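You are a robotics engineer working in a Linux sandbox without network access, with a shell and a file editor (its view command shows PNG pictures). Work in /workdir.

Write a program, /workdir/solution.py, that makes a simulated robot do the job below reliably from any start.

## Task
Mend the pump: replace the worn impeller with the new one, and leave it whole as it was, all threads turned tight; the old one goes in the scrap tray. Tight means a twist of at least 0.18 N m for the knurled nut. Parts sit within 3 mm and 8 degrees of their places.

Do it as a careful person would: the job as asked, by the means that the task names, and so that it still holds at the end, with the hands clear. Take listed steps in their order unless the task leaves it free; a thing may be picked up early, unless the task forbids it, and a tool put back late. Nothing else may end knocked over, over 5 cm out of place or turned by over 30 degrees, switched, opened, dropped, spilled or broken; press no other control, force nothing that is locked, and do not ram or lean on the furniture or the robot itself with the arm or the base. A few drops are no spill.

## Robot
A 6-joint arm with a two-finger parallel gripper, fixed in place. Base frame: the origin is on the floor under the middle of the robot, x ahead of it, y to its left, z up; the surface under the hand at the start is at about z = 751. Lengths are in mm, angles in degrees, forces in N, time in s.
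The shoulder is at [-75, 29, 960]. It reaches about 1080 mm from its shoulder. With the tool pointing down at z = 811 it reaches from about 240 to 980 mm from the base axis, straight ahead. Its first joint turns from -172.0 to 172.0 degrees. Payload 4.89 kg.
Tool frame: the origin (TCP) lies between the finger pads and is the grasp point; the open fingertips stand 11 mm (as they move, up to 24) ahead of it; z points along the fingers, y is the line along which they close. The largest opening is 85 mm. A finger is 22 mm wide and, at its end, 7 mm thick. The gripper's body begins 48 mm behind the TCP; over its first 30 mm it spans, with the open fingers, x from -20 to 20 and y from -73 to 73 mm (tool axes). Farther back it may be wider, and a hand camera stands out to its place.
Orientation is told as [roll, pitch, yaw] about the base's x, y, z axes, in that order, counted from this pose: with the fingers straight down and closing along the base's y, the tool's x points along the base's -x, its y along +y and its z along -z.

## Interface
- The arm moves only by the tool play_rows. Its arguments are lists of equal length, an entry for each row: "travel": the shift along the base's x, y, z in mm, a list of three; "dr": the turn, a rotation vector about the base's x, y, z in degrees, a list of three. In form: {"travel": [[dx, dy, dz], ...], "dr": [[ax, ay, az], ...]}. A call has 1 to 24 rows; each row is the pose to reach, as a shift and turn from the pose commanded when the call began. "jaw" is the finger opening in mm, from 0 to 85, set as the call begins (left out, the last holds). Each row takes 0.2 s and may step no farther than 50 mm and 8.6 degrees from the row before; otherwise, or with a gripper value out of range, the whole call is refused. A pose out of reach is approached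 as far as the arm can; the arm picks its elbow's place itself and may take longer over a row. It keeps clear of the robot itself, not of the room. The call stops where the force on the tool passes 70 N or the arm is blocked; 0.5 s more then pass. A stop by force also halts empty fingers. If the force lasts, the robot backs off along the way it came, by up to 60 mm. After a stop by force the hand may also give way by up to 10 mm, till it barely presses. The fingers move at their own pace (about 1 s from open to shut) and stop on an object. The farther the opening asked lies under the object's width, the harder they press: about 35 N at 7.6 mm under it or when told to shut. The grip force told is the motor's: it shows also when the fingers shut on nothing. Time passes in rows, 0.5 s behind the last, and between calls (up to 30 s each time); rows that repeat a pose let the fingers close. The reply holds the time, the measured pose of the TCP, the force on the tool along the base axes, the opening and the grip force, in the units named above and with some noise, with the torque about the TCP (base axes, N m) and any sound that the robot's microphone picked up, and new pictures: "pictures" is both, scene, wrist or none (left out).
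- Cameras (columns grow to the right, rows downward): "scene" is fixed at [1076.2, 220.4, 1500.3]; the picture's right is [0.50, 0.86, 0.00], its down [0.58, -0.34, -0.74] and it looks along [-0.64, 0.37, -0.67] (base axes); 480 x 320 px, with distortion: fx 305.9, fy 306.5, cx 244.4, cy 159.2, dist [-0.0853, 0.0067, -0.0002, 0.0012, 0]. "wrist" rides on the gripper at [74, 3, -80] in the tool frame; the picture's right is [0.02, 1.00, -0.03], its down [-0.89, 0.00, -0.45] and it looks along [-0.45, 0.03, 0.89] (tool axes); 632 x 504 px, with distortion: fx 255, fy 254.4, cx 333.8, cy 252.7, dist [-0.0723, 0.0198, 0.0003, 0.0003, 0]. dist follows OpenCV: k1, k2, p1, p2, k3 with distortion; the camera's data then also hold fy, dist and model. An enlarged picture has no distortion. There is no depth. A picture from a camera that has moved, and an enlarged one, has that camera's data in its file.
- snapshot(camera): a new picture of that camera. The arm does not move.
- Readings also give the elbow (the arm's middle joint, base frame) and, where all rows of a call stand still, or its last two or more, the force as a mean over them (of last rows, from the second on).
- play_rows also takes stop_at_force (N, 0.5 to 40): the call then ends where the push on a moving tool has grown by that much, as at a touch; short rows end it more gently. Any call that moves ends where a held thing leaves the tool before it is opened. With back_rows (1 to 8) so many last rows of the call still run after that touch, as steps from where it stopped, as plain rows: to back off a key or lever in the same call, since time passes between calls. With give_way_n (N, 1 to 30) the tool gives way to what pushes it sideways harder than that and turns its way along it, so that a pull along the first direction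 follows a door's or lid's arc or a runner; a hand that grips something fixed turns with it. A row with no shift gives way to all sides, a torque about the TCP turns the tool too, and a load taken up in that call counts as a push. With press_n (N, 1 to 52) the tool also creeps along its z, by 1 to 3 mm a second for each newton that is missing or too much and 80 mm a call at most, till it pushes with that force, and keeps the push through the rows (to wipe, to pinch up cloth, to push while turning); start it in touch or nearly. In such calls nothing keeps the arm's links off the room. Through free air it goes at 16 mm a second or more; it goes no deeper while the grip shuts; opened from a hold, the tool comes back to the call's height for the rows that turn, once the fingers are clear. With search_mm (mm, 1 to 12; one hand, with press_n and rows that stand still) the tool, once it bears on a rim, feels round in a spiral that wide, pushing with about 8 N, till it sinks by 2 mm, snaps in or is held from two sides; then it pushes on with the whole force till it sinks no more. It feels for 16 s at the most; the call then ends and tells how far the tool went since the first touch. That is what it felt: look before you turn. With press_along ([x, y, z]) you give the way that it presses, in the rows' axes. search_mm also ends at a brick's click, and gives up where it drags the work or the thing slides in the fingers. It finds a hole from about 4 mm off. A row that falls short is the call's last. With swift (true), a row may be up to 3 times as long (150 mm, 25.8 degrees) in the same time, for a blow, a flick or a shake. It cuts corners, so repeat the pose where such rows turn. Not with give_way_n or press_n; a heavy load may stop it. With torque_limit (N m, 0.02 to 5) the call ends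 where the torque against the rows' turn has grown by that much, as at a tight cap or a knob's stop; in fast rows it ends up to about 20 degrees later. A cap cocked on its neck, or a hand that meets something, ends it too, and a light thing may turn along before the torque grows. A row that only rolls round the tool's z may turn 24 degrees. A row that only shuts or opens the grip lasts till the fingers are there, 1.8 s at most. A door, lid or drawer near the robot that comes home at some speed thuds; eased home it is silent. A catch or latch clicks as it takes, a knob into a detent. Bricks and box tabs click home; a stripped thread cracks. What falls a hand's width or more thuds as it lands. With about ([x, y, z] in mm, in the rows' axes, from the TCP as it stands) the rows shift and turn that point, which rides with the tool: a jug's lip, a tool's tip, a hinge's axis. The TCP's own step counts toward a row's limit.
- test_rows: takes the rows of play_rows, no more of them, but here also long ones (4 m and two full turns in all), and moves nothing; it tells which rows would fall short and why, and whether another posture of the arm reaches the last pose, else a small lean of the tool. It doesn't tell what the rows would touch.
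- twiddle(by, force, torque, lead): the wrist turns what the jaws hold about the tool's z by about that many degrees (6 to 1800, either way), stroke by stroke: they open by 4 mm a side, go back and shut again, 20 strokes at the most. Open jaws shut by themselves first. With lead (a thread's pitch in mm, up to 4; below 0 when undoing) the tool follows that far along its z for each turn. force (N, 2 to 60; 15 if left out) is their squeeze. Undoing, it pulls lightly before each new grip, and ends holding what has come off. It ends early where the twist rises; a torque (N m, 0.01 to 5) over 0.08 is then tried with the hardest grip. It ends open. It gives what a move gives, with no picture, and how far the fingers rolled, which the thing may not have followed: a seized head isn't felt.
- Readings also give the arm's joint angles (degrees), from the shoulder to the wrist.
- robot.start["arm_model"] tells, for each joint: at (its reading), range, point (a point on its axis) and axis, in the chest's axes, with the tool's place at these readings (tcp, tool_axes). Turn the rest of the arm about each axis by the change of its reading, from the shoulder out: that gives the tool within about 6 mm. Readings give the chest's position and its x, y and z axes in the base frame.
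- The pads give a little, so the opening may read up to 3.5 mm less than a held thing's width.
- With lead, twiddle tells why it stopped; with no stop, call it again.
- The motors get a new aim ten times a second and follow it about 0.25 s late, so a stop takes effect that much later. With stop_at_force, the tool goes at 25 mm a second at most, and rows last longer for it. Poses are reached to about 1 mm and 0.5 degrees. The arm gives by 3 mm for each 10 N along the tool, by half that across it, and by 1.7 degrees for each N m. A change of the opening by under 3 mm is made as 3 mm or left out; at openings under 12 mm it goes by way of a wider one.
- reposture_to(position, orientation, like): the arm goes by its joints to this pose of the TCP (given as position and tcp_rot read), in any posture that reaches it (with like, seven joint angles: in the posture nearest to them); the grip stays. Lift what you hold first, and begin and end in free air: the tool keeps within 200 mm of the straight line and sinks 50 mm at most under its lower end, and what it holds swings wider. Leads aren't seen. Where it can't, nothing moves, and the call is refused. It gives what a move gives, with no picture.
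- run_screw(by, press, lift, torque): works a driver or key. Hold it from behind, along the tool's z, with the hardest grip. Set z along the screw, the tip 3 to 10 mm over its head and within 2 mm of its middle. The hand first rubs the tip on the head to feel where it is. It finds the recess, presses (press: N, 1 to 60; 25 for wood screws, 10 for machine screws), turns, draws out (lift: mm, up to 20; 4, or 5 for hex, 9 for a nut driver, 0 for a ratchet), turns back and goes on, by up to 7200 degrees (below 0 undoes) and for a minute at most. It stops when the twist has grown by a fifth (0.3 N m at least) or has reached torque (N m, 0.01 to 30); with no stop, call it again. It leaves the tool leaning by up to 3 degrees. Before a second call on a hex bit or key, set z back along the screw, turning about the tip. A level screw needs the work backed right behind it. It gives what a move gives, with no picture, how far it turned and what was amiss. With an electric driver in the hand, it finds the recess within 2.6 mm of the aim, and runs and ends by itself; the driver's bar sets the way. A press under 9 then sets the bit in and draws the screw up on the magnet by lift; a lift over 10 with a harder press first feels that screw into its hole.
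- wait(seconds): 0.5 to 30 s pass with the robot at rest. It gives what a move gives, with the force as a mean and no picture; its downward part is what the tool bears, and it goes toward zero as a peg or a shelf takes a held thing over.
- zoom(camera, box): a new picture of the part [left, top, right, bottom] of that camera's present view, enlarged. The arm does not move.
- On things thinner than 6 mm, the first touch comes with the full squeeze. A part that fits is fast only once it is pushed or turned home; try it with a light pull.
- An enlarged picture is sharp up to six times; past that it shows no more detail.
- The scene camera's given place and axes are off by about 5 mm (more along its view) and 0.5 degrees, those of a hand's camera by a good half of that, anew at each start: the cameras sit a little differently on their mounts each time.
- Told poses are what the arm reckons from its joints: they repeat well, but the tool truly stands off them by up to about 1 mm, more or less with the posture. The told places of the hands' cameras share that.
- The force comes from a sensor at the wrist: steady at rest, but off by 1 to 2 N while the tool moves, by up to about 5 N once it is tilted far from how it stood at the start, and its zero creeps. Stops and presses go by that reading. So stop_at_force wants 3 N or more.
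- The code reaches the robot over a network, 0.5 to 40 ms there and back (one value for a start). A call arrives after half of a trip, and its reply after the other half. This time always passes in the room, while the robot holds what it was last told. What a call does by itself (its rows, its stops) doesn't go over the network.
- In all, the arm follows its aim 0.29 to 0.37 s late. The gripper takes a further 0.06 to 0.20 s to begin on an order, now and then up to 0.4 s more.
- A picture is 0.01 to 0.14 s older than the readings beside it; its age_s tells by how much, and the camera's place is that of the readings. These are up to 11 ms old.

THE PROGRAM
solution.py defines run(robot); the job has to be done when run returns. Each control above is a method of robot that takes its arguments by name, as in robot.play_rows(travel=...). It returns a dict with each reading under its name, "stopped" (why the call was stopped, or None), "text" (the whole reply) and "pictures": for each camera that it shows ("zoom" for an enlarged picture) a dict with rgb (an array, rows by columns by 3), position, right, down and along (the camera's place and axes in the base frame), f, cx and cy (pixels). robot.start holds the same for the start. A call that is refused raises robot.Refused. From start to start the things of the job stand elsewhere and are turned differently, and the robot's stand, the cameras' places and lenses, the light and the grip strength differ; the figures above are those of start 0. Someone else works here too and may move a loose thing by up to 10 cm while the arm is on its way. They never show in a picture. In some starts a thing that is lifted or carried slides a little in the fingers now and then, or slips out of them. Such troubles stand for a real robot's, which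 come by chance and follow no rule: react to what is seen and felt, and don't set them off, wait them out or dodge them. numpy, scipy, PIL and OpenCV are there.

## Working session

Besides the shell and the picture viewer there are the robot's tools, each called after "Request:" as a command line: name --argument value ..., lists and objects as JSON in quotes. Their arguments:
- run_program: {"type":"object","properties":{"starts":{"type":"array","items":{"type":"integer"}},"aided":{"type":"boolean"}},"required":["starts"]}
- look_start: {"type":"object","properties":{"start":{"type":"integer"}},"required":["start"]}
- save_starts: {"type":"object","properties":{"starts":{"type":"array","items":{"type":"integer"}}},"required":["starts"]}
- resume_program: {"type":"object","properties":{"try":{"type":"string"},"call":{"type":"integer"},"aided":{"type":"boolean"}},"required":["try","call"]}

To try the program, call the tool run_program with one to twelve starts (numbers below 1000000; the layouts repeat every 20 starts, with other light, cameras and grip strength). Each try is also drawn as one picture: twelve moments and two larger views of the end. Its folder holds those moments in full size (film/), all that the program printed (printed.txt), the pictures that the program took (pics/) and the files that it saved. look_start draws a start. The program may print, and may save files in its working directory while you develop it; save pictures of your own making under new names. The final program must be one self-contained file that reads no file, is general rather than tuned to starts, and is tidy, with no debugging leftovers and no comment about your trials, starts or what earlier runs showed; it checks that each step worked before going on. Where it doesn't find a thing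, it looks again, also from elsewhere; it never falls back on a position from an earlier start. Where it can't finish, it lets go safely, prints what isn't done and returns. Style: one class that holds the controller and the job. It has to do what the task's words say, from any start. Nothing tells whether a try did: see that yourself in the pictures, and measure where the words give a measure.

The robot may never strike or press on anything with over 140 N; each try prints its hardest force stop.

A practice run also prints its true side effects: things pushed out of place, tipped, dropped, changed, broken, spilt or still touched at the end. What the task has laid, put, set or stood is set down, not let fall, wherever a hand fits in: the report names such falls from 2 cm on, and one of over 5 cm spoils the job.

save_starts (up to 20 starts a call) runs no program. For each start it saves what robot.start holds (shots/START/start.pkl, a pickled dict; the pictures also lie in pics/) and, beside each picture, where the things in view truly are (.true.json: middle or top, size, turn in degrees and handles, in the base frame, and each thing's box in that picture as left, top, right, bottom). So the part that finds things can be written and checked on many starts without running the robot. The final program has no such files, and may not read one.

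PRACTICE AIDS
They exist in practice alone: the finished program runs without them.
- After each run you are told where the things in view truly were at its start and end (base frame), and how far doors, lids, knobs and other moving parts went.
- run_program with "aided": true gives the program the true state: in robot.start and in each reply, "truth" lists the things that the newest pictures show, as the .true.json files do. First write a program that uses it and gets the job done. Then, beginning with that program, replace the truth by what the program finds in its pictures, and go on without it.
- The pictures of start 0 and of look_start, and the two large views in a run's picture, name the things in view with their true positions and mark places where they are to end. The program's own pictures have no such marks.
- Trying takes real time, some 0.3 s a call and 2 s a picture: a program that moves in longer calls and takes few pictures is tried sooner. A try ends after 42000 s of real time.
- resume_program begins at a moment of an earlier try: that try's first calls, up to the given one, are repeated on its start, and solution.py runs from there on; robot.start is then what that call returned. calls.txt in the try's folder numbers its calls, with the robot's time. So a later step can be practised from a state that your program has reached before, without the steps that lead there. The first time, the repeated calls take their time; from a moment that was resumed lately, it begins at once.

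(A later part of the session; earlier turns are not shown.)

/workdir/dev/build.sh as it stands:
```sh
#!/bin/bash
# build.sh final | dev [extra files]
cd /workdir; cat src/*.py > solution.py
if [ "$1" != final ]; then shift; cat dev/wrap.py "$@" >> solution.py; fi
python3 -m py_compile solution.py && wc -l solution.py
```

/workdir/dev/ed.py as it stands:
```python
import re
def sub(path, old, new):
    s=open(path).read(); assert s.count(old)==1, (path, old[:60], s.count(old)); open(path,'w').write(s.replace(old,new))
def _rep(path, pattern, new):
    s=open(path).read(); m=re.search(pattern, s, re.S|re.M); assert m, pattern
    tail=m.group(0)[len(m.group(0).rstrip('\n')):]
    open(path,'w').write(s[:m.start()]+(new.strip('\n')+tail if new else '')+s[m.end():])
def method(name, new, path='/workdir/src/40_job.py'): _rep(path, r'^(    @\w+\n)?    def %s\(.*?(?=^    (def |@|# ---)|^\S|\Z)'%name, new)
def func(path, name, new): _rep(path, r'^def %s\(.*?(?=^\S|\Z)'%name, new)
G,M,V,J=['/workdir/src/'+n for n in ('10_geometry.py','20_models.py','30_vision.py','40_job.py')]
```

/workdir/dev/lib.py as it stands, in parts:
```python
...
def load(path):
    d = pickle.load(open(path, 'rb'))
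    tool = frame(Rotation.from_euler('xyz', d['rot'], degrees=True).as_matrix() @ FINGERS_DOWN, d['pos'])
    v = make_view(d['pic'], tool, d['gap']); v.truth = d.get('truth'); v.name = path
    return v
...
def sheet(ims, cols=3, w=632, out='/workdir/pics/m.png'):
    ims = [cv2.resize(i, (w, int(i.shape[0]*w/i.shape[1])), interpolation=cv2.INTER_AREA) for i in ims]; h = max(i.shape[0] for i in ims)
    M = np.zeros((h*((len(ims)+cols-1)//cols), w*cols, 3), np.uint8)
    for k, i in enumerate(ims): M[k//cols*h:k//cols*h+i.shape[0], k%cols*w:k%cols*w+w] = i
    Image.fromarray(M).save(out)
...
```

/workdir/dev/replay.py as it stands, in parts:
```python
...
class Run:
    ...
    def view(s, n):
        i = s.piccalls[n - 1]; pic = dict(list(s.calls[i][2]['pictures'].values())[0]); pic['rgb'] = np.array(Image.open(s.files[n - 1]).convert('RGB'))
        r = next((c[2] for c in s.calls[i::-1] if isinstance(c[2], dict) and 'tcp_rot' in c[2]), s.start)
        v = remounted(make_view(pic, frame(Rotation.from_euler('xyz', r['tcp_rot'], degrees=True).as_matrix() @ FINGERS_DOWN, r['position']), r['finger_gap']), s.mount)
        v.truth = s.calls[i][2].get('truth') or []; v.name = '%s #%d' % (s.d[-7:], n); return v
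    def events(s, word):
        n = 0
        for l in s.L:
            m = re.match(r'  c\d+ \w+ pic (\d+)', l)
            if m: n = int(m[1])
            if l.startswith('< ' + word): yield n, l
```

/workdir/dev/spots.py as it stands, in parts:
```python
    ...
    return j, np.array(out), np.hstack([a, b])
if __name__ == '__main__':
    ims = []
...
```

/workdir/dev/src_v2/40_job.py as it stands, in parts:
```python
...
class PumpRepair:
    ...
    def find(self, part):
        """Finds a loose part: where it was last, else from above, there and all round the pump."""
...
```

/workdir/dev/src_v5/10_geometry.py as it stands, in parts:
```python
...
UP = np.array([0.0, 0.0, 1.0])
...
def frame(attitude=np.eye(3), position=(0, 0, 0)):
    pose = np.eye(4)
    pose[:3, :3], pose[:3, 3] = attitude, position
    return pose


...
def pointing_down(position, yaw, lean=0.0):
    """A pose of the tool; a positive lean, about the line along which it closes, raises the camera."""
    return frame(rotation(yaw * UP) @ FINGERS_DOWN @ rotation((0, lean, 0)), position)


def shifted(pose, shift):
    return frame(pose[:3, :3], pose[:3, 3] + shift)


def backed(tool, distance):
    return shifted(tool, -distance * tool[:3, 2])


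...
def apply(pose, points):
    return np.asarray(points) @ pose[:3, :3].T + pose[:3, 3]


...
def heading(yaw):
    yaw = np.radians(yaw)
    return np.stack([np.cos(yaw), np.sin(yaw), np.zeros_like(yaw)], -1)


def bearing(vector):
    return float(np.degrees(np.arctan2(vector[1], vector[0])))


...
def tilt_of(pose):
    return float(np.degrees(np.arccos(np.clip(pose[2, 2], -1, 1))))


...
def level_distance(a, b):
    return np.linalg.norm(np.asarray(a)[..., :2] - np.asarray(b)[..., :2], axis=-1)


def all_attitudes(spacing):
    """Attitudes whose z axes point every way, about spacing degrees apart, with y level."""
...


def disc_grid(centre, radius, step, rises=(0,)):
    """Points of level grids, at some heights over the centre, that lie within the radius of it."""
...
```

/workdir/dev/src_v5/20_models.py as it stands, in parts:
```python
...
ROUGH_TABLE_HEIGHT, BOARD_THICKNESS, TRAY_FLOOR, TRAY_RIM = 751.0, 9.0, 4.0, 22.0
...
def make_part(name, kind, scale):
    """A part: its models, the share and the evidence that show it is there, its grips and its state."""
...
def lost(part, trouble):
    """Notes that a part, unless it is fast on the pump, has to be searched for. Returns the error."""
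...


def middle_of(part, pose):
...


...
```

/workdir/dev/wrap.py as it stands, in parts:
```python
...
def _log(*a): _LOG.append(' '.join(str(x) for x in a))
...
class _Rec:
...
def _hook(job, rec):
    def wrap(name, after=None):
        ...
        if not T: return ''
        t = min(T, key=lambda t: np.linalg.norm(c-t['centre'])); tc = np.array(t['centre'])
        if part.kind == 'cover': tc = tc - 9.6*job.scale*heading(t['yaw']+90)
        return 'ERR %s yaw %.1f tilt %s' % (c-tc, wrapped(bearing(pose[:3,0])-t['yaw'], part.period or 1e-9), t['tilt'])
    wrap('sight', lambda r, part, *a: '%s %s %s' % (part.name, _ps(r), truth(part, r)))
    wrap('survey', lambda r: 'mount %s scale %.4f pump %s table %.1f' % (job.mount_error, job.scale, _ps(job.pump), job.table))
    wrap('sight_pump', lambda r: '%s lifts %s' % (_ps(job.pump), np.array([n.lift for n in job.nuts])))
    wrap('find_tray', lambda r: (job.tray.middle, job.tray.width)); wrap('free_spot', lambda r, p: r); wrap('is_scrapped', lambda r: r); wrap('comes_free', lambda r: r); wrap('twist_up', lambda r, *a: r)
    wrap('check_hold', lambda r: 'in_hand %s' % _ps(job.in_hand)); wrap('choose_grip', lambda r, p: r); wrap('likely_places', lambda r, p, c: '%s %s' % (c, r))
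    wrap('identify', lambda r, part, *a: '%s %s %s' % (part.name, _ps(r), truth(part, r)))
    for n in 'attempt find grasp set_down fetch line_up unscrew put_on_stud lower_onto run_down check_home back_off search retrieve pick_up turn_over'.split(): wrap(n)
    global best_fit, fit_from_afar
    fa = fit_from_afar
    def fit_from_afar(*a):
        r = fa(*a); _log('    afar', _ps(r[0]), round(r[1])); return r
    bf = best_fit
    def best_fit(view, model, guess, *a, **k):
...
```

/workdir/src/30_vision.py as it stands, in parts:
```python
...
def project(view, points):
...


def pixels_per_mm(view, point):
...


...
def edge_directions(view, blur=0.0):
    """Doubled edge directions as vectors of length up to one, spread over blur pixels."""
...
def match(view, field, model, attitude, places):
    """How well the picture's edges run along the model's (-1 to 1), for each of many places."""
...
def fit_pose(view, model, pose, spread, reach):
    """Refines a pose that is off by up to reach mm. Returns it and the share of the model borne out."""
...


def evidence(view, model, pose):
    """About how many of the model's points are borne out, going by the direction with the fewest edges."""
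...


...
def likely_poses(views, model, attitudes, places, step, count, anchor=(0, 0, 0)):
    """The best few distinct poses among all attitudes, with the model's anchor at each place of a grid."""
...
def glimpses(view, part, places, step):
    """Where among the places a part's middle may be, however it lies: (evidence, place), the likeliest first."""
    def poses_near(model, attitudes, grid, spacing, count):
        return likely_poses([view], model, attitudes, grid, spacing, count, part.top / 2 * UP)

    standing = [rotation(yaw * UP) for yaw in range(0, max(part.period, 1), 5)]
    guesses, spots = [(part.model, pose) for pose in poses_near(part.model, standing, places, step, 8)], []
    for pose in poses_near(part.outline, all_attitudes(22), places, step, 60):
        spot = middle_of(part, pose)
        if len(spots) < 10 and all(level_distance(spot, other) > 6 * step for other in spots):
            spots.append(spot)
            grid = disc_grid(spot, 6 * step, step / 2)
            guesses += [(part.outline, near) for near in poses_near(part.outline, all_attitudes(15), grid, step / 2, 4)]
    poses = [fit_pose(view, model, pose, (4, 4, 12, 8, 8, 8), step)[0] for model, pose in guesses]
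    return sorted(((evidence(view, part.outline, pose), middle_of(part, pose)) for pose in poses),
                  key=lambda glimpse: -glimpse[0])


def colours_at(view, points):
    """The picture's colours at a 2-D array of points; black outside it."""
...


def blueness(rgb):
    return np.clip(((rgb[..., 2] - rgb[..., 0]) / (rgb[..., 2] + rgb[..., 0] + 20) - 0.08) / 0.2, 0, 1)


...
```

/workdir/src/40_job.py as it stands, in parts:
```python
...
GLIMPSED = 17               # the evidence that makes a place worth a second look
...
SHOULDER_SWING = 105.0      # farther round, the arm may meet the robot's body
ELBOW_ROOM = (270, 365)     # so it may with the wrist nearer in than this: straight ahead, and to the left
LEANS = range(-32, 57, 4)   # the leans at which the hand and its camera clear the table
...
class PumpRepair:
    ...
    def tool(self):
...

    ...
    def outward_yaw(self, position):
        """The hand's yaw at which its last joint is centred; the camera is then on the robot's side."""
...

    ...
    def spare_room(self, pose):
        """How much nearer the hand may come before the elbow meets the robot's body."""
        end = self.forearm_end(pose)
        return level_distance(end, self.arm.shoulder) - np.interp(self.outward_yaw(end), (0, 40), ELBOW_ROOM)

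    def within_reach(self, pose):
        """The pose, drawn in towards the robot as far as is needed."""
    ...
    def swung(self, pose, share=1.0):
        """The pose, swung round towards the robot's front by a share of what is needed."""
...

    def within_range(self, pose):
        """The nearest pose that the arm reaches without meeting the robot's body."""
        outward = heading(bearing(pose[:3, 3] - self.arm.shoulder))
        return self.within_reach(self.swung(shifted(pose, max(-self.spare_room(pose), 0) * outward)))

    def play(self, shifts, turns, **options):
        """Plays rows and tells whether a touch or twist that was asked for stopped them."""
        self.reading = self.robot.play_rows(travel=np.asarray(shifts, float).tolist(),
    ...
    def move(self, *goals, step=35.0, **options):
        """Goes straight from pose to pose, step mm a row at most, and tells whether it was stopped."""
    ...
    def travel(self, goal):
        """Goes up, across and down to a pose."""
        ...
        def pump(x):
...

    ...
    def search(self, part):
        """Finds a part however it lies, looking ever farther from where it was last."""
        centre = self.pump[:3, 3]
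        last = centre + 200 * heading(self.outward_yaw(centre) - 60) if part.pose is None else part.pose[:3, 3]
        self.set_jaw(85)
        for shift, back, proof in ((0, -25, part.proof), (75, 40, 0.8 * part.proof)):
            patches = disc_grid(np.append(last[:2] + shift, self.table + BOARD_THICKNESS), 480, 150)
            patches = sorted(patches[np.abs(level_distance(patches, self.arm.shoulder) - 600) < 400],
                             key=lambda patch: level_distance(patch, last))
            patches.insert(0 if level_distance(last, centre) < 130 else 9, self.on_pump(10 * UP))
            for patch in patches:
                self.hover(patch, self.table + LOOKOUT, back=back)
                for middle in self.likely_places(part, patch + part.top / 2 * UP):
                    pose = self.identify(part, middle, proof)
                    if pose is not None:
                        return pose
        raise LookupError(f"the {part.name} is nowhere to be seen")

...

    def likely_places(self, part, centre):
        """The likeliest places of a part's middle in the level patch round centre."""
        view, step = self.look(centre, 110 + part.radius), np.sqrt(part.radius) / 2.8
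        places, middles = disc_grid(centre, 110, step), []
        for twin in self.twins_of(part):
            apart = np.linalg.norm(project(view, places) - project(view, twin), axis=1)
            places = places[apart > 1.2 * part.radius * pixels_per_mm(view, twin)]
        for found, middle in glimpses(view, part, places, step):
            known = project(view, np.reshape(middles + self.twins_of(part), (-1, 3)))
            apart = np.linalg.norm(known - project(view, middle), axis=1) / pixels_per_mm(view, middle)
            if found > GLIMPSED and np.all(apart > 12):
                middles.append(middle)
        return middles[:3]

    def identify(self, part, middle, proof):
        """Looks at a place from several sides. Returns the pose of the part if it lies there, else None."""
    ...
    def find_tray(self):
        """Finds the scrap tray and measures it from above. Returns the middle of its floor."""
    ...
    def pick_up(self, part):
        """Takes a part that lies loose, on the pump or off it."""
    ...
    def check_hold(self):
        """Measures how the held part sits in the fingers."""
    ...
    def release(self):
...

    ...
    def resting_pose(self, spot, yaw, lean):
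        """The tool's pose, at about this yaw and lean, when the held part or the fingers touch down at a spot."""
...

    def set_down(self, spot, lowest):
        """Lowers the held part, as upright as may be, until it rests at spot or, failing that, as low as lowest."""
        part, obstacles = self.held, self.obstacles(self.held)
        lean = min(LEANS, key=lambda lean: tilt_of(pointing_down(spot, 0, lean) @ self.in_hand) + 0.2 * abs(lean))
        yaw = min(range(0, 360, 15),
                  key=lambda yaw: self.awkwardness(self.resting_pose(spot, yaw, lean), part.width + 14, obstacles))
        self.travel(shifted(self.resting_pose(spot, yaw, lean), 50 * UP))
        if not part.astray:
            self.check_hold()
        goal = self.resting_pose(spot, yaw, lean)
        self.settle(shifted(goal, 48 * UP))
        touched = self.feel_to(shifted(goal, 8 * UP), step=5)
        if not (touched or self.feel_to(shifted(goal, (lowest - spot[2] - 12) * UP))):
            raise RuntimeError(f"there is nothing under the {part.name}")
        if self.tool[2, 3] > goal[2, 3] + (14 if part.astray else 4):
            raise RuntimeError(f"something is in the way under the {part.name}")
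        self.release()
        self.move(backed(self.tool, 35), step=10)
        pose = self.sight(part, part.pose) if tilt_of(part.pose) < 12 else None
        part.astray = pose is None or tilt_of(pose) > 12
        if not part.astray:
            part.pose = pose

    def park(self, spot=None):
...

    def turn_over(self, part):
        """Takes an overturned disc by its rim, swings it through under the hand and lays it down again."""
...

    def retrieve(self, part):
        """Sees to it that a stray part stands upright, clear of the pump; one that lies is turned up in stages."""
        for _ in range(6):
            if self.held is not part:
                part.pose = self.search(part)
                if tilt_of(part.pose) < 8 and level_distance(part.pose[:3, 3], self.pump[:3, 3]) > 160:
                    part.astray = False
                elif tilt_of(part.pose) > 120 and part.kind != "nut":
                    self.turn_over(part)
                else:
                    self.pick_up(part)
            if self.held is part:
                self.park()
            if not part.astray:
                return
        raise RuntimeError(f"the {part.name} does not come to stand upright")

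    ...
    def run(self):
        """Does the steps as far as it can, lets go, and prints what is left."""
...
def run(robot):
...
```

```bash
cd /workdir && cat > dev/glset.py <<'E'
exec(open('/workdir/dev/replay.py').read())
cv2.setNumThreads(1)
jobs=[]
for d in sorted(glob.glob('runs/0*_start*')):
    if int(d[5:8])<17 or not os.path.exists(d+'/log.txt'): continue
    try: R=Run(d)
    except StopIteration: continue
    n=0; name=None; known={}; ev=[]
    for l in R.L:
        m=re.match(r'  c\d+ \w+ pic (\d+)',l)
        if m: n=int(m[1])
        m=re.match(r'< (sight|identify) (\w+ nut) \[(.*?)\] yaw (\S+) tilt (\S+)',l)
        if m:
            known[m[2]]=(np.array(m[3].split(),float),float(m[5]))
            if m[1]=='identify':
                for e in ev:
                    if e['open'] and e['name']==m[2]: e['nuts'].append(known[m[2]]); e['open']=False
        if l.startswith('> likely_places'): name=' '.join(l.split()[2:4])
        if l.startswith('< likely_places') and 'nut' in name:
            c=np.array(re.search(r'\[(.*?)\]',l)[1].split(),float)
            ev.append(dict(run=d,pic=n,c=c,name=name,open=True,nuts=[v for k,v in known.items() if k!=name]))
    k=0; seen=[]
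    for e in ev:
        T=[(np.array(t['centre']),t['tilt']) for t in R.calls[R.piccalls[e['pic']-1]][2].get('truth') or [] if 'nut' in t['name']]
        if T: e['nuts']=T
        e['pos']=[t for t in e['nuts'] if level_distance(t[0],e['c'])<105 and abs(t[0][2]-e['c'][2])<40]
        if e['pos'] and k<5 and not any(level_distance(e['c'],s)<5 for s in seen): jobs.append(e); k+=1; seen.append(e['c'])
print(len(jobs),flush=True)
def cands(view, part, places, step):
    def poses_near(model, attitudes, grid, spacing, count):
        return likely_poses([view], model, attitudes, grid, spacing, count, part.top / 2 * UP)
    guesses, spots = [(part.model, pose) for pose in poses_near(part.model, [np.eye(3)], places, step, 8)], []
    for pose in poses_near(part.outline, all_attitudes(22), places, step, 60):
        spot = middle_of(part, pose)
        if len(spots) < 10 and all(level_distance(spot, other) > 6 * step for other in spots):
            spots.append(spot)
            grid = disc_grid(spot, 6 * step, step / 2)
            guesses += [(part.outline, near) for near in poses_near(part.outline, all_attitudes(15), grid, step / 2, 4)]
    return [(model is part.model, fit_pose(view, model, pose, (4, 4, 12, 8, 8, 8), step)[0]) for model, pose in guesses]
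def work(e):
    R=Run(e['run']); v=R.view(e['pic']); part=make_part('n','nut',R.scale); step=np.sqrt(part.radius)/2.8
    e['cands']=cands(v,part,disc_grid(e['c'],110,step),step); return e
from multiprocessing import Pool
with Pool(2) as p: out=p.map(work,jobs,4)
pickle.dump(out,open('dev/glset.pkl','wb'))
E
time OMP_NUM_THREADS=1 OPENBLAS_NUM_THREADS=1 python3 dev/glset.py
```

```text
124
real	6m32.891s
user	12m25.626s
sys	0m2.706s
```

```bash
cd /workdir && cat > dev/gleval.py <<'E'
exec(open('/workdir/dev/replay.py').read())
S=pickle.load(open('dev/glset.pkl','rb')); runs={}
for e in S:
    R=runs.setdefault(e['run'],None) or Run(e['run']); runs[e['run']]=R
    v=R.view(e['pic']); part=make_part('n','nut',R.scale); step=np.sqrt(part.radius)/2.8
    field=edge_directions(v,0.4*step*pixels_per_mm(v,e['c'])); F=[]
    lg=np.log(v.rgb+10); tint=lg-lg.mean(-1,keepdims=True)
    for st,pose in e['cands']:
        m=middle_of(part,pose)
        lab=[i for i,t in enumerate(e['nuts']) if np.linalg.norm(project(v,m)-project(v,t[0]))/pixels_per_mm(v,m)<16]
        col=np.log(colours_at(v,apply(frame(v.camera[:3,:3],m),disc_grid(0,9,1.5))[None])[0]+10); t=col-col.mean(-1,keepdims=True)
        F.append(dict(st=st,m=m,pose=pose,lab=lab[0] if lab else -1,eo=evidence(v,part.outline,pose),em=evidence(v,part.model,pose),
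             mo=match(v,field,part.outline,pose[:3,:3],pose[None,:3,3])[0],mm=match(v,field,part.model,pose[:3,:3],pose[None,:3,3])[0],
             chroma=np.linalg.norm(t,axis=1).mean(),px=project(v,m),ppm=pixels_per_mm(v,m)))
    e['F']=F
pickle.dump(S,open('dev/glset2.pkl','wb'))
E
python3 dev/gleval.py; cat > dev/gleval2.py <<'E'
exec(open('/workdir/dev/replay.py').read())
S=pickle.load(open('dev/glset2.pkl','rb'))
def ev(score,show=False):
    P=[];N=[];rank=[];info=[]
    for e in S:
        F=sorted(e['F'],key=lambda f:-score(f)); keep=[]
        for f in F:
            if all(np.linalg.norm(f['px']-k['px'])/f['ppm']>12 for k in keep): keep.append(f)
        neg=[score(f) for f in keep if f['lab']<0]; N.append((neg+[-99]*3)[:3])
        for i,t in enumerate(e['nuts']):
            if any(t is p or np.allclose(t[0],p[0]) for p in e['pos']):
                s=max([score(f) for f in F if f['lab']==i],default=-99); P.append(s); rank.append(sum(n>s for n in neg)); info.append((e,i))
    P,N,rank=np.array(P),np.array(N),np.array(rank)
    print('pos',len(P),'low',np.sort(P)[:14].round(),'rank>0',(rank>0).sum(),'rank>2',(rank>2).sum(),'neg>17 per view %.2f'%((N>17).sum()/len(N)),'neg pct',np.percentile(N[:,0],[50,90,99]).round())
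    return P,rank,info
if __name__=='__main__':
    A=[f for e in S for f in e['F']]
    for k in ('chroma','eo','mo'): print(k,'pos',np.percentile([f[k] for f in A if f['lab']>=0 and f['eo']>17],[1,10,50,90,99]),'neg',np.percentile([f[k] for f in A if f['lab']<0 and f['eo']>17],[1,10,50,90,99]))
    P,rank,info=ev(lambda f:f['eo'])
    ev(lambda f:f['eo']-60*max(f['chroma']-0.25,0))
    ev(lambda f:f['eo']-100*max(f['chroma']-0.2,0))
    ev(lambda f:0.5*f['eo']+40*f['mo'])
    ev(lambda f:0.5*f['eo']+40*f['mo']-60*max(f['chroma']-0.25,0))
    ev(lambda f:f['eo']+8*f['st']-60*max(f['chroma']-0.25,0))
    ims=[]
    for j in np.argsort(P)[:18]:
        e,i=info[j]; v=Run(e['run']).view(e['pic']); x,y=project(v,e['nuts'][i][0]).astype(int); im=cv2.getRectSubPix(v.rgb.astype(np.uint8),(130,130),(float(x),float(y))); im=cv2.resize(im,(260,260))
        cv2.putText(im,'%s %d: %.0f r%d'%(e['run'][5:],e['pic'],P[j],rank[j]),(2,14),0,0.45,(255,255,0),1); ims.append(im)
    sheet(ims,cols=6,w=260)
E
python3 dev/gleval2.py
```

```text
chroma pos [0.02 0.03 0.08 0.2  0.29] neg [0.03 0.07 0.2  1.21 1.57]
eo pos [17.15 19.44 30.2  44.9  56.61] neg [17.05 17.39 20.59 32.11 39.58]
mo pos [0.24 0.32 0.42 0.54 0.63] neg [0.12 0.2  0.27 0.39 0.5 ]
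pos 174 low [15. 17. 17. 17. 17. 21. 22. 23. 23. 23. 24. 25. 26. 26.] rank>0 7 rank>2 2 neg>17 per view 0.86 neg pct [17. 30. 41.]
pos 174 low [15. 17. 17. 17. 17. 21. 22. 23. 23. 23. 24. 25. 26. 26.] rank>0 7 rank>2 0 neg>17 per view 0.51 neg pct [13. 28. 41.]
pos 174 low [15. 17. 17. 17. 17. 17. 21. 21. 22. 23. 23. 23. 25. 25.] rank>0 7 rank>2 0 neg>17 per view 0.46 neg pct [12. 28. 41.]
pos 174 low [21. 22. 23. 23. 24. 25. 25. 26. 26. 27. 27. 28. 28. 28.] rank>0 7 rank>2 1 neg>17 per view 1.50 neg pct [21. 27. 37.]
pos 174 low [21. 22. 23. 23. 24. 25. 25. 26. 26. 27. 27. 28. 28. 28.] rank>0 7 rank>2 0 neg>17 per view 0.98 neg pct [20. 26. 37.]
pos 174 low [19. 20. 21. 23. 25. 25. 26. 27. 27. 28. 28. 28. 29. 30.] rank>0 5 rank>2 0 neg>17 per view 0.56 neg pct [14. 28. 46.]
```

View /workdir/pics/m.png

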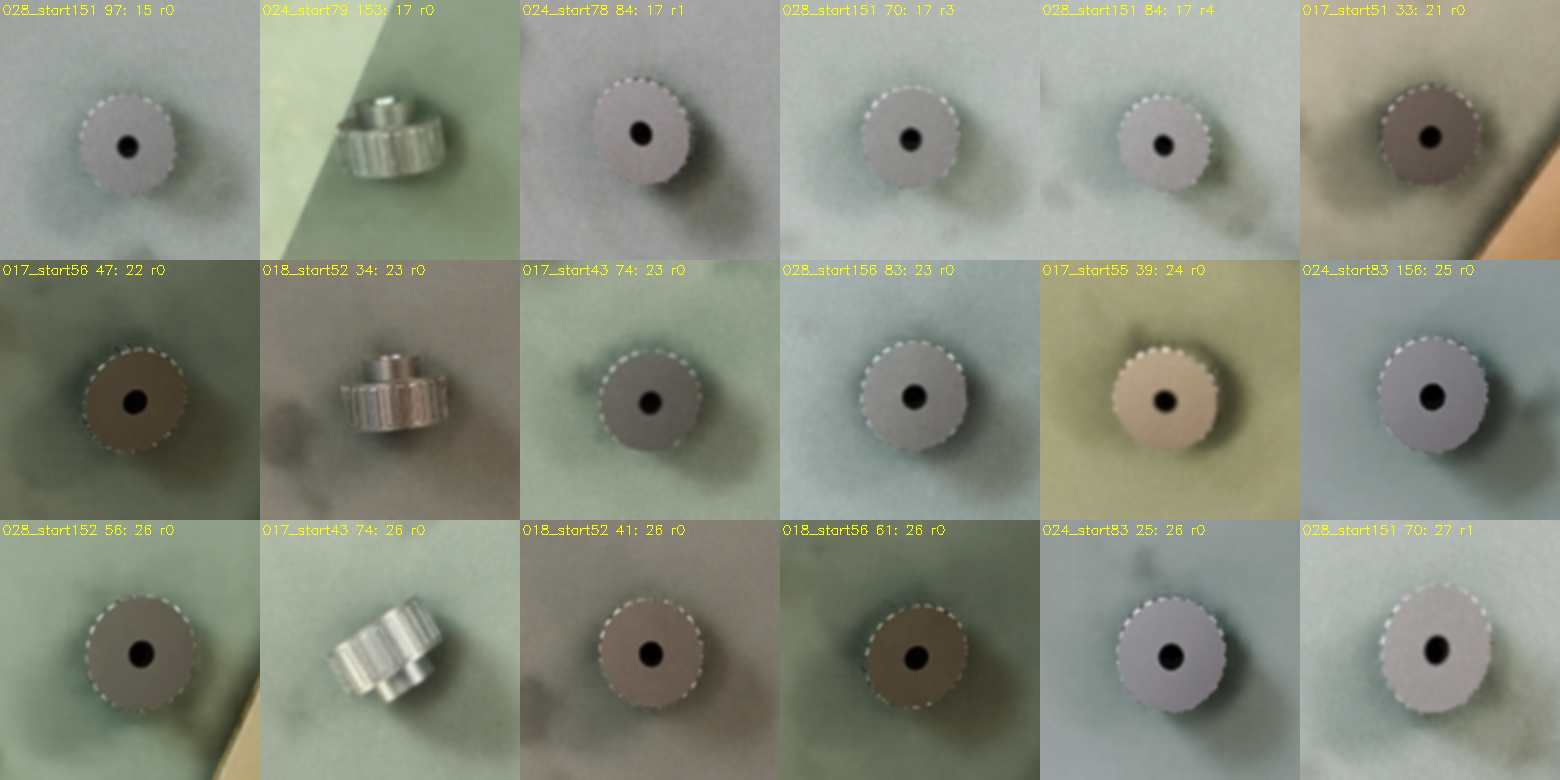

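```bash
cd /workdir && python3 - <<'E'
import sys; sys.path.insert(0,'/workdir/dev')
from ed import *
sub(V,'''    poses = [fit_pose(view, model, pose, (4, 4, 12, 8, 8, 8), step)[0] for model, pose in guesses]
    return sorted(((evidence(view, part.outline, pose), middle_of(part, pose)) for pose in poses),
                  key=lambda glimpse: -glimpse[0])
''','''    finds = []
    for model, guess in guesses:
        pose, _ = fit_pose(view, model, guess, (4, 4, 12, 8, 8, 8), step)
        finds.append((evidence(view, part.outline, pose) + 6 * (model is part.model), middle_of(part, pose)))
    return sorted(finds, key=lambda find: 30 * (part.kind == "nut") * colourfulness(view, find[1]) - find[0])
''')
sub(V,'''def blueness(rgb):''','''def colourfulness(view, centre):
    """How far from grey the picture is close round a point."""
    colour = np.log(colours_at(view, disc_grid(centre, 9, 1.5)[None]) + 10)
    return np.linalg.norm(colour - colour.mean(-1, keepdims=True), axis=-1).mean()


def blueness(rgb):''')
sub(J,'''        for shift, back, proof in ((0, -25, part.proof), (75, 40, 0.8 * part.proof)):''','''        for shift, back, strictness in ((0, -25, 1.0), (75, 40, 0.8)):''')
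sub(J,'''                for middle in self.likely_places(part, patch + part.top / 2 * UP):
                    pose = self.identify(part, middle, proof)''','''                for middle in self.likely_places(part, patch + part.top / 2 * UP, strictness * GLIMPSED):
                    pose = self.identify(part, middle, strictness * part.proof)''')
sub(J,'''    def likely_places(self, part, centre):
        """The likeliest places of a part's middle in the level patch round centre."""''','''    def likely_places(self, part, centre, least):
        """The likeliest places of a part's middle in the level patch round centre, with at least so much evidence."""''')
sub(J,"if found > GLIMPSED and","if found > least and")
sub(J,'''        outward = heading(bearing(pose[:3, 3] - self.arm.shoulder))
        return self.within_reach(self.swung(shifted(pose, max(-self.spare_room(pose), 0) * outward)))
''','''        outward = heading(bearing(pose[:3, 3] - self.arm.shoulder))
        for _ in range(4):
            pose = shifted(pose, max(-self.spare_room(pose), 0) * outward)
        return self.within_reach(self.swung(pose))
''')
sub(J,'''        if self.tool[2, 3] > goal[2, 3] + (14 if part.astray else 4):
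''','''        if not part.astray and self.tool[2, 3] > goal[2, 3] + 4:
            self.check_hold()
            goal = self.resting_pose(spot, yaw, lean)
        if self.tool[2, 3] > goal[2, 3] + (14 if part.astray else 4):
''')
method('retrieve','''    def stands_clear(self, part):
        """Tells whether a part stands upright, away from the pump and outside the tray."""
        place = part.pose[:3, 3]
        return (tilt_of(part.pose) < 8 and level_distance(place, self.pump[:3, 3]) > 150
                and level_distance(place, self.find_tray()) > 0.7 * self.tray.width)

    def retrieve(self, part):
        """Sees to it that a stray part stands clear; one that lies is turned up in stages."""
        for _ in range(6):
            if self.held is not part:
                part.pose = self.search(part)
                if self.stands_clear(part):
                    part.astray = False
                elif tilt_of(part.pose) > 120 and part.kind != "nut":
                    self.turn_over(part)
                else:
                    self.pick_up(part)
            if self.held is part:
                self.park()
            if not part.astray:
                return
        raise RuntimeError(f"the {part.name} does not come to stand upright")
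''')
E
grep -h "< identify new impeller \[" runs/02[2-8]_start*/log.txt | wc -l
python3 - <<'E'
exec(open('/workdir/dev/replay.py').read())
D=[]
for d in sorted(glob.glob('runs/0[12][0-9]_start1*')):
    try: R=Run(d); l=next(l for _,l in R.events('identify') if 'new impeller [' in l)
    except Exception: continue
    D.append(round(level_distance(np.array(re.search(r'\[(.*?)\]',l)[1].split(),float),R.pump[:3,3])))
print(sorted(set(D)))
E
```

```text
53
[177, 184, 185, 186, 187, 206, 207, 208, 210, 219, 220, 226, 227, 228, 229, 235, 236, 237, 238, 239, 243, 244, 245, 246, 248, 249, 258, 259]
```

```bash
cd /workdir && python3 - <<'E'
import sys; sys.path.insert(0,'/workdir/dev')
from ed import *
method('stands_clear','''    def stands_clear(self, part):
        """Tells whether a part stands upright on the table or the board, away from the pump and outside the tray."""
        place = part.pose[:3, 3]
        return (tilt_of(part.pose) < 8 and place[2] < self.table + BOARD_THICKNESS + 6
                and level_distance(place, self.pump[:3, 3]) > 150
                and level_distance(place, self.find_tray()) > 0.7 * self.tray.width)
''')
sub('/workdir/dev/wrap.py',"wrap('likely_places', lambda r, p, c:","wrap('stands_clear', lambda r, p: r); wrap('likely_places', lambda r, p, c, *a:")
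E
python3 - <<'E'
exec(open('/workdir/dev/replay.py').read())
D=[]
for d in sorted(glob.glob('runs/0[12][0-9]_start1*')):
    try: R=Run(d); l=next(l for _,l in R.events('identify') if 'new impeller [' in l)
    except Exception: continue
    D.append(round(np.array(re.search(r'\[(.*?)\]',l)[1].split(),float)[2]-R.table,1))
print(sorted(set(D)))
E
n=$(grep -n "< choose_grip (45, 8" runs/028_start151/log.txt | cut -d: -f1); grep -h "< choose_grip" runs/028_start*/log.txt | awk '{print $4}' | sort | uniq -c; grep -c "< choose_grip" runs/028_start*/log.txt;  grep "< choose_grip" runs/028_start*/log.txt | grep -v ", 0, 0, 0)"
```

```text
[np.float64(7.7), np.float64(7.8), np.float64(8.0), np.float64(8.1), np.float64(8.2), np.float64(8.4), np.float64(8.5), np.float64(8.6), np.float64(8.7), np.float64(8.8), np.float64(8.9), np.float64(9.0), np.float64(9.1), np.float64(9.2), np.float64(9.3), np.float64(9.4), np.float64(9.5), np.float64(9.6), np.float64(9.7), np.float64(9.9), np.float64(10.2)]
      1 -132,
      1 -136,
      2 -16,
      1 -44,
     88 0,
      1 12,
      1 72,
      1 8,
runs/028_start149/log.txt:7
runs/028_start151/log.txt:12
runs/028_start152/log.txt:9
runs/028_start153/log.txt:9
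runs/028_start154/log.txt:7
runs/028_start156/log.txt:11
runs/028_start157/log.txt:8
runs/028_start159/log.txt:7
runs/028_start160/log.txt:10
runs/028_start164/log.txt:7
runs/028_start166/log.txt:7
runs/028_start186/log.txt:2
runs/028_start151/log.txt:< choose_grip (0, -132, 0, 0)
runs/028_start151/log.txt:< choose_grip (180, 72, 0, 0)
runs/028_start151/log.txt:< choose_grip (45, 8, 0, 0)
runs/028_start151/log.txt:< choose_grip (90, 12, 0, 0)
runs/028_start153/log.txt:< choose_grip (0, -16, 0, 0)
runs/028_start156/log.txt:< choose_grip (210, -136, 0, 0)
runs/028_start156/log.txt:< choose_grip (0, -44, 0, 0)
runs/028_start157/log.txt:< choose_grip (135, -16, 0, 0)
```

```bash
cd /workdir && python3 - <<'E'
import sys; sys.path.insert(0,'/workdir/dev')
from ed import *
sub(J,'''        return level_distance(end, self.arm.shoulder) - np.interp(self.outward_yaw(end), (0, 40), ELBOW_ROOM)
''','''        high_left = min(self.outward_yaw(end) / 40, (end[2] - self.arm.shoulder[2] - 80) / 150)
        return level_distance(end, self.arm.shoulder) - np.interp(high_left, (0, 1), ELBOW_ROOM)
''')
sub(J,"than this: straight ahead, and to the left","than this: anywhere, and high up on the left")
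E
cat > dev/inject2.py <<'E'

def _main(job, rec):
    """Puts stray parts in awkward places on purpose: in the tray, and near the robot."""
    rng = np.random.default_rng(int(abs(rec.start['position'][0] * 10 + rec.start['pictures']['wrist']['cx'] * 100)))
    sd, todo = job.set_down, {'first nut': 'tray', 'second nut': 'near', 'third nut': 'tray'}
    def set_down(spot, lowest):
        p = job.held; where = todo.pop(p.name, None)
        if where is None: return sd(spot, lowest)
        if where == 'tray':
            q = job.tray.middle + np.append(rng.uniform(-30, 30, 2), 0); z = job.table + 50; lean = 0 if p.name == 'first nut' else 50
        else:
            c = job.pump[:3, 3]; q = c - 255 * heading(bearing(c - job.arm.shoulder)); z = job.table + 42; lean = 55
        q = np.append(q[:2], z); goal = pointing_down(q, job.outward_yaw(q) + (0 if where == 'near' else 140), lean)
        job.travel(shifted(goal, 0 * UP)); job.release(); job.move(backed(job.tool, 40))
        print('DROP', p.name, where); _log('INJECT', p.name, where)
        raise lost(p, 'was dropped on purpose')
    job.set_down = set_down
    job.run()
E
dev/build.sh dev dev/inject2.py
```

```text
1841 solution.py
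```

Request:
run_program --starts '[186,151,146,156,160,164,149,159]' --aided true

```text
start 186: the program ran to its end; ended at 1513 s after 967 calls; force stops 0; side effects: none; picture: runs/029_start186/film.png
truly, at the start (base frame, mm): new impeller middle [657.0, -292.0, 777.0], turned -40.0 degrees; intake cover middle [620.0, -60.0, 897.0], turned -94.0 degrees; knurled nut middle [676.0, -64.0, 896.0], turned -94.0 degrees; knurled nut middle [581.0, 0.0, 897.0], turned -97.0 degrees; knurled nut middle [572.0, -114.0, 896.0], turned -94.0 degrees; scrap top [588.0, 94.0, 765.0], turned -161.0 degrees; spare sump pump middle [616.0, -81.0, 832.0], turned -94.0 degrees; pump work board middle [616.0, -78.0, 756.0], turned -84.0 degrees; sump pump leaflet middle [869.0, -121.0, 884.0], turned -83.0 degrees; scrap tray middle [588.0, 94.0, 771.0], turned -161.0 degrees
truly, at the end (base frame, mm): intake cover middle [624.0, -62.0, 897.0], turned -96.0 degrees; knurled nut middle [678.0, -67.0, 896.0], turned -35.0 degrees; knurled nut middle [585.0, 0.0, 896.0], turned -119.0 degrees; knurled nut middle [574.0, -114.0, 896.0], turned -11.0 degrees; worn impeller middle [594.0, 93.0, 780.0], turned -45.0 degrees; scrap top [595.0, 92.0, 765.0], turned -160.0 degrees; spare sump pump middle [619.0, -83.0, 832.0], turned -95.0 degrees; scrap tray middle [595.0, 92.0, 771.0], turned -160.0 degrees; pump work board middle [617.0, -78.0, 756.0], turned -85.0 degrees; sump pump leaflet middle [869.0, -121.0, 884.0], turned -83.0 degrees
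DROP first nut tray
take off nut 1: the first nut was dropped on purpose
DROP second nut near
take off nut 2: the second nut was dropped on purpose
DROP third nut tray
take off nut 3: the third nut was dropped on purpose
take off nut 3: the third nut slipped out of the fingers
take off nut 3: the third nut slipped out of the fingers
take off nut 3: the third nut slipped out of the fingers
take off nut 3: the third nut slipped out of the fingers
The pump is mended.

start 151: the program ran to its end; ended at 1296 s after 792 calls; force stops 0; side effects: none; picture: runs/029_start151/film.png
truly, at the start (base frame, mm): new impeller middle [578.0, 620.0, 764.0], turned -1.0 degrees; intake cover middle [357.0, 594.0, 872.0], turned 25.0 degrees; knurled nut middle [336.0, 639.0, 872.0], turned -108.0 degrees; knurled nut middle [328.0, 537.0, 871.0], turned 25.0 degrees; knurled nut middle [420.0, 580.0, 871.0], turned 3.0 degrees; scrap top [208.0, 514.0, 754.0], turned -166.0 degrees; scrap tray middle [208.0, 514.0, 762.0], turned -166.0 degrees; spare sump pump middle [376.0, 600.0, 814.0], turned 25.0 degrees
truly, at the end (base frame, mm): intake cover middle [360.0, 595.0, 872.0], turned 27.0 degrees; knurled nut middle [337.0, 639.0, 871.0], turned 144.0 degrees; knurled nut middle [331.0, 537.0, 871.0], turned 113.0 degrees; knurled nut middle [422.0, 583.0, 871.0], turned 140.0 degrees; worn impeller middle [207.0, 517.0, 768.0], turned 20.0 degrees; scrap top [207.0, 517.0, 754.0], turned -166.0 degrees; spare sump pump middle [377.0, 601.0, 814.0], turned 27.0 degrees; scrap tray middle [207.0, 517.0, 762.0], turned -166.0 degrees; pump work board middle [377.0, 601.0, 745.0], turned 6.0 degrees; sump pump leaflet middle [276.0, 823.0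, 874.0], turned 14.0 degrees
DROP first nut tray
take off nut 1: the first nut was dropped on purpose
DROP second nut near
take off nut 2: the second nut was dropped on purpose
DROP third nut tray
take off nut 3: the third nut was dropped on purpose
take off nut 3: the third nut slipped out of the fingers
The pump is mended.

start 146: the program ran to its end; ended at 1164 s after 718 calls; force stops 0; side effects: none; picture: runs/029_start146/film.png
truly, at the start (base frame, mm): new impeller middle [656.0, -292.0, 777.0], turned -40.0 degrees; intake cover middle [620.0, -60.0, 897.0], turned -94.0 degrees; knurled nut middle [676.0, -64.0, 896.0], turned -94.0 degrees; knurled nut middle [581.0, 0.0, 897.0], turned -97.0 degrees; knurled nut middle [572.0, -114.0, 896.0], turned -94.0 degrees; scrap top [588.0, 94.0, 765.0], turned -161.0 degrees; scrap tray middle [588.0, 94.0, 771.0], turned -161.0 degrees
truly, at the end (base frame, mm): intake cover middle [622.0, -60.0, 897.0], turned -95.0 degrees; knurled nut middle [677.0, -65.0, 896.0], turned 10.0 degrees; knurled nut middle [583.0, 1.0, 896.0], turned -89.0 degrees; knurled nut middle [573.0, -113.0, 896.0], turned -118.0 degrees; worn impeller middle [587.0, 93.0, 780.0], turned -61.0 degrees; scrap top [588.0, 94.0, 765.0], turned -161.0 degrees; spare sump pump middle [617.0, -81.0, 832.0], turned -95.0 degrees; scrap tray middle [588.0, 94.0, 771.0], turned -161.0 degrees; pump work board middle [616.0, -78.0, 756.0], turned -85.0 degrees; sump pump leaflet middle [869.0, -122.0, 884.0], turned -83.0 degrees
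DROP first nut tray
take off nut 1: the first nut was dropped on purpose
DROP second nut near
take off nut 2: the second nut was dropped on purpose
DROP third nut tray
take off nut 3: the third nut was dropped on purpose
put the worn impeller in the tray: the worn impeller slipped out of the fingers
The pump is mended.

start 156: the program ran to its end; ended at 1365 s after 873 calls; force stops 0; side effects: none; picture: runs/029_start156/film.png
truly, at the start (base frame, mm): new impeller middle [596.0, -397.0, 768.0], turned -92.0 degrees; intake cover middle [614.0, -160.0, 884.0], turned -77.0 degrees; knurled nut middle [666.0, -148.0, 883.0], turned -77.0 degrees; knurled nut middle [561.0, -115.0, 884.0], turned 30.0 degrees; knurled nut middle [586.0, -223.0, 883.0], turned 51.0 degrees; scrap top [604.0, -7.0, 757.0], turned -167.0 degrees; spare sump pump middle [617.0, -180.0, 822.0], turned -77.0 degrees; pump work board middle [631.0, -176.0, 748.0], turned -84.0 degrees
truly, at the end (base frame, mm): intake cover middle [617.0, -161.0, 884.0], turned -78.0 degrees; knurled nut middle [668.0, -150.0, 883.0], turned -73.0 degrees; knurled nut middle [564.0, -116.0, 883.0], turned -125.0 degrees; knurled nut middle [586.0, -223.0, 883.0], turned -142.0 degrees; worn impeller middle [606.0, -7.0, 772.0], turned -60.0 degrees; scrap top [604.0, -7.0, 757.0], turned -167.0 degrees; spare sump pump middle [618.0, -182.0, 822.0], turned -78.0 degrees; scrap tray middle [604.0, -7.0, 765.0], turned -167.0 degrees; sump pump leaflet middle [866.0, -159.0, 876.0], turned -88.0 degrees; pump work board middle [632.0, -177.0, 748.0], turned -84.0 degrees
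DROP first nut tray
take off nut 1: the first nut was dropped on purpose
take off nut 1: the first nut is no longer where it was seen
DROP second nut near
take off nut 2: the second nut was dropped on purpose
DROP third nut tray
take off nut 3: the third nut was dropped on purpose
screw on nut 2: the second nut slipped out of the fingers
The pump is mended.

start 160: the program ran to its end; ended at 1174 s after 708 calls; force stops 0; side effects: none; picture: runs/029_start160/film.png
truly, at the start (base frame, mm): new impeller middle [770.0, 536.0, 774.0], turned 128.0 degrees; intake cover middle [580.0, 624.0, 884.0], turned -13.0 degrees; knurled nut middle [592.0, 673.0, 883.0], turned 173.0 degrees; knurled nut middle [521.0, 596.0, 883.0], turned 60.0 degrees; knurled nut middle [622.0, 573.0, 883.0], turned -31.0 degrees; scrap top [392.0, 569.0, 763.0], turned 46.0 degrees
truly, at the end (base frame, mm): intake cover middle [579.0, 624.0, 884.0], turned -15.0 degrees; knurled nut middle [592.0, 673.0, 882.0], turned -12.0 degrees; knurled nut middle [519.0, 598.0, 882.0], turned 62.0 degrees; knurled nut middle [620.0, 572.0, 882.0], turned 118.0 degrees; worn impeller middle [391.0, 572.0, 778.0], turned 5.0 degrees; scrap top [392.0, 569.0, 763.0], turned 46.0 degrees; spare sump pump middle [598.0, 617.0, 825.0], turned -15.0 degrees; scrap tray middle [392.0, 569.0, 770.0], turned 46.0 degrees; pump work board middle [567.0, 623.0, 755.0], turned -2.0 degrees; sump pump leaflet middle [545.0, 846.0, 884.0], turned 2.0 degrees
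DROP first nut tray
take off nut 1: the first nut was dropped on purpose
DROP second nut near
take off nut 2: the second nut was dropped on purpose
DROP third nut tray
take off nut 3: the third nut was dropped on purpose
The pump is mended.

start 164: the program ran to its end; ended at 1149 s after 687 calls; force stops 0; side effects: none; picture: runs/029_start164/film.png
truly, at the start (base frame, mm): new impeller middle [612.0, -611.0, 781.0], turned 178.0 degrees; intake cover middle [643.0, -367.0, 897.0], turned -84.0 degrees; knurled nut middle [696.0, -361.0, 896.0], turned -84.0 degrees; knurled nut middle [595.0, -317.0, 897.0], turned -129.0 degrees; knurled nut middle [607.0, -427.0, 896.0], turned -84.0 degrees; scrap top [634.0, -203.0, 770.0], turned -123.0 degrees; spare sump pump middle [643.0, -388.0, 835.0], turned -84.0 degrees; scrap tray middle [634.0, -203.0, 777.0], turned -123.0 degrees
truly, at the end (base frame, mm): intake cover middle [644.0, -368.0, 897.0], turned -85.0 degrees; knurled nut middle [697.0, -363.0, 896.0], turned -77.0 degrees; knurled nut middle [597.0, -317.0, 896.0], turned 74.0 degrees; knurled nut middle [607.0, -427.0, 896.0], turned -159.0 degrees; worn impeller middle [636.0, -204.0, 785.0], turned -120.0 degrees; scrap top [635.0, -203.0, 770.0], turned -123.0 degrees; spare sump pump middle [644.0, -389.0, 835.0], turned -85.0 degrees; scrap tray middle [635.0, -203.0, 777.0], turned -123.0 degrees; pump work board middle [651.0, -361.0, 761.0], turned -84.0 degrees; sump pump leaflet middle [904.0, -372.0, 889.0], turned -72.0 degrees
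DROP first nut tray
take off nut 1: the first nut was dropped on purpose
DROP second nut near
take off nut 2: the second nut was dropped on purpose
DROP third nut tray
take off nut 3: the third nut was dropped on purpose
The pump is mended.

start 149: the program ran to its end; ended at 1151 s after 690 calls; force stops 0; side effects: none; picture: runs/029_start149/film.png
truly, at the start (base frame, mm): new impeller middle [52.0, -861.0, 771.0], turned -4.0 degrees; intake cover middle [217.0, -728.0, 889.0], turned -128.0 degrees; knurled nut middle [259.0, -761.0, 889.0], turned 170.0 degrees; knurled nut middle [217.0, -657.0, 887.0], turned -128.0 degrees; knurled nut middle [148.0, -746.0, 887.0], turned -128.0 degrees; scrap top [325.0, -567.0, 759.0], turned -33.0 degrees
truly, at the end (base frame, mm): intake cover middle [218.0, -728.0, 888.0], turned -129.0 degrees; knurled nut middle [260.0, -762.0, 887.0], turned 27.0 degrees; knurled nut middle [219.0, -657.0, 887.0], turned -91.0 degrees; knurled nut middle [149.0, -745.0, 887.0], turned -77.0 degrees; worn impeller middle [321.0, -565.0, 775.0], turned -120.0 degrees; scrap top [322.0, -565.0, 759.0], turned -33.0 degrees; spare sump pump middle [202.0, -743.0, 825.0], turned -128.0 degrees; scrap tray middle [322.0, -565.0, 766.0], turned -33.0 degrees; sump pump leaflet middle [427.0, -851.0, 879.0], turned -120.0 degrees; pump work board middle [229.0, -721.0, 751.0], turned -129.0 degrees
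DROP first nut tray
take off nut 1: the first nut was dropped on purpose
DROP second nut near
take off nut 2: the second nut was dropped on purpose
DROP third nut tray
take off nut 3: the third nut was dropped on purpose
The pump is mended.

start 159: the program ran to its end; ended at 1217 s after 729 calls; force stops 0; side effects: none; picture: runs/029_start159/film.png
truly, at the start (base frame, mm): new impeller middle [837.0, 215.0, 773.0], turned -123.0 degrees; intake cover middle [722.0, 354.0, 891.0], turned -32.0 degrees; knurled nut middle [751.0, 400.0, 890.0], turned 137.0 degrees; knurled nut middle [652.0, 348.0, 891.0], turned 59.0 degrees; knurled nut middle [746.0, 288.0, 889.0], turned -32.0 degrees; scrap top [600.0, 473.0, 761.0], turned 44.0 degrees; spare sump pump middle [739.0, 341.0, 827.0], turned -32.0 degrees; pump work board middle [745.0, 350.0, 753.0], turned -44.0 degrees
truly, at the end (base frame, mm): intake cover middle [724.0, 355.0, 891.0], turned -32.0 degrees; knurled nut middle [753.0, 400.0, 889.0], turned -139.0 degrees; knurled nut middle [653.0, 349.0, 889.0], turned 108.0 degrees; knurled nut middle [747.0, 288.0, 889.0], turned 1.0 degrees; worn impeller middle [601.0, 475.0, 777.0], turned -15.0 degrees; scrap top [600.0, 474.0, 761.0], turned 44.0 degrees; spare sump pump middle [740.0, 341.0, 827.0], turned -33.0 degrees; scrap tray middle [600.0, 474.0, 768.0], turned 44.0 degrees; pump work board middle [745.0, 351.0, 753.0], turned -44.0 degrees; sump pump leaflet middle [932.0, 505.0, 881.0], turned -44.0 degrees
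DROP first nut tray
take off nut 1: the first nut was dropped on purpose
DROP second nut near
take off nut 2: the second nut was dropped on purpose
DROP third nut tray
take off nut 3: the third nut was dropped on purpose
take off nut 3: the third nut is no longer where it was seen
The pump is mended.
```

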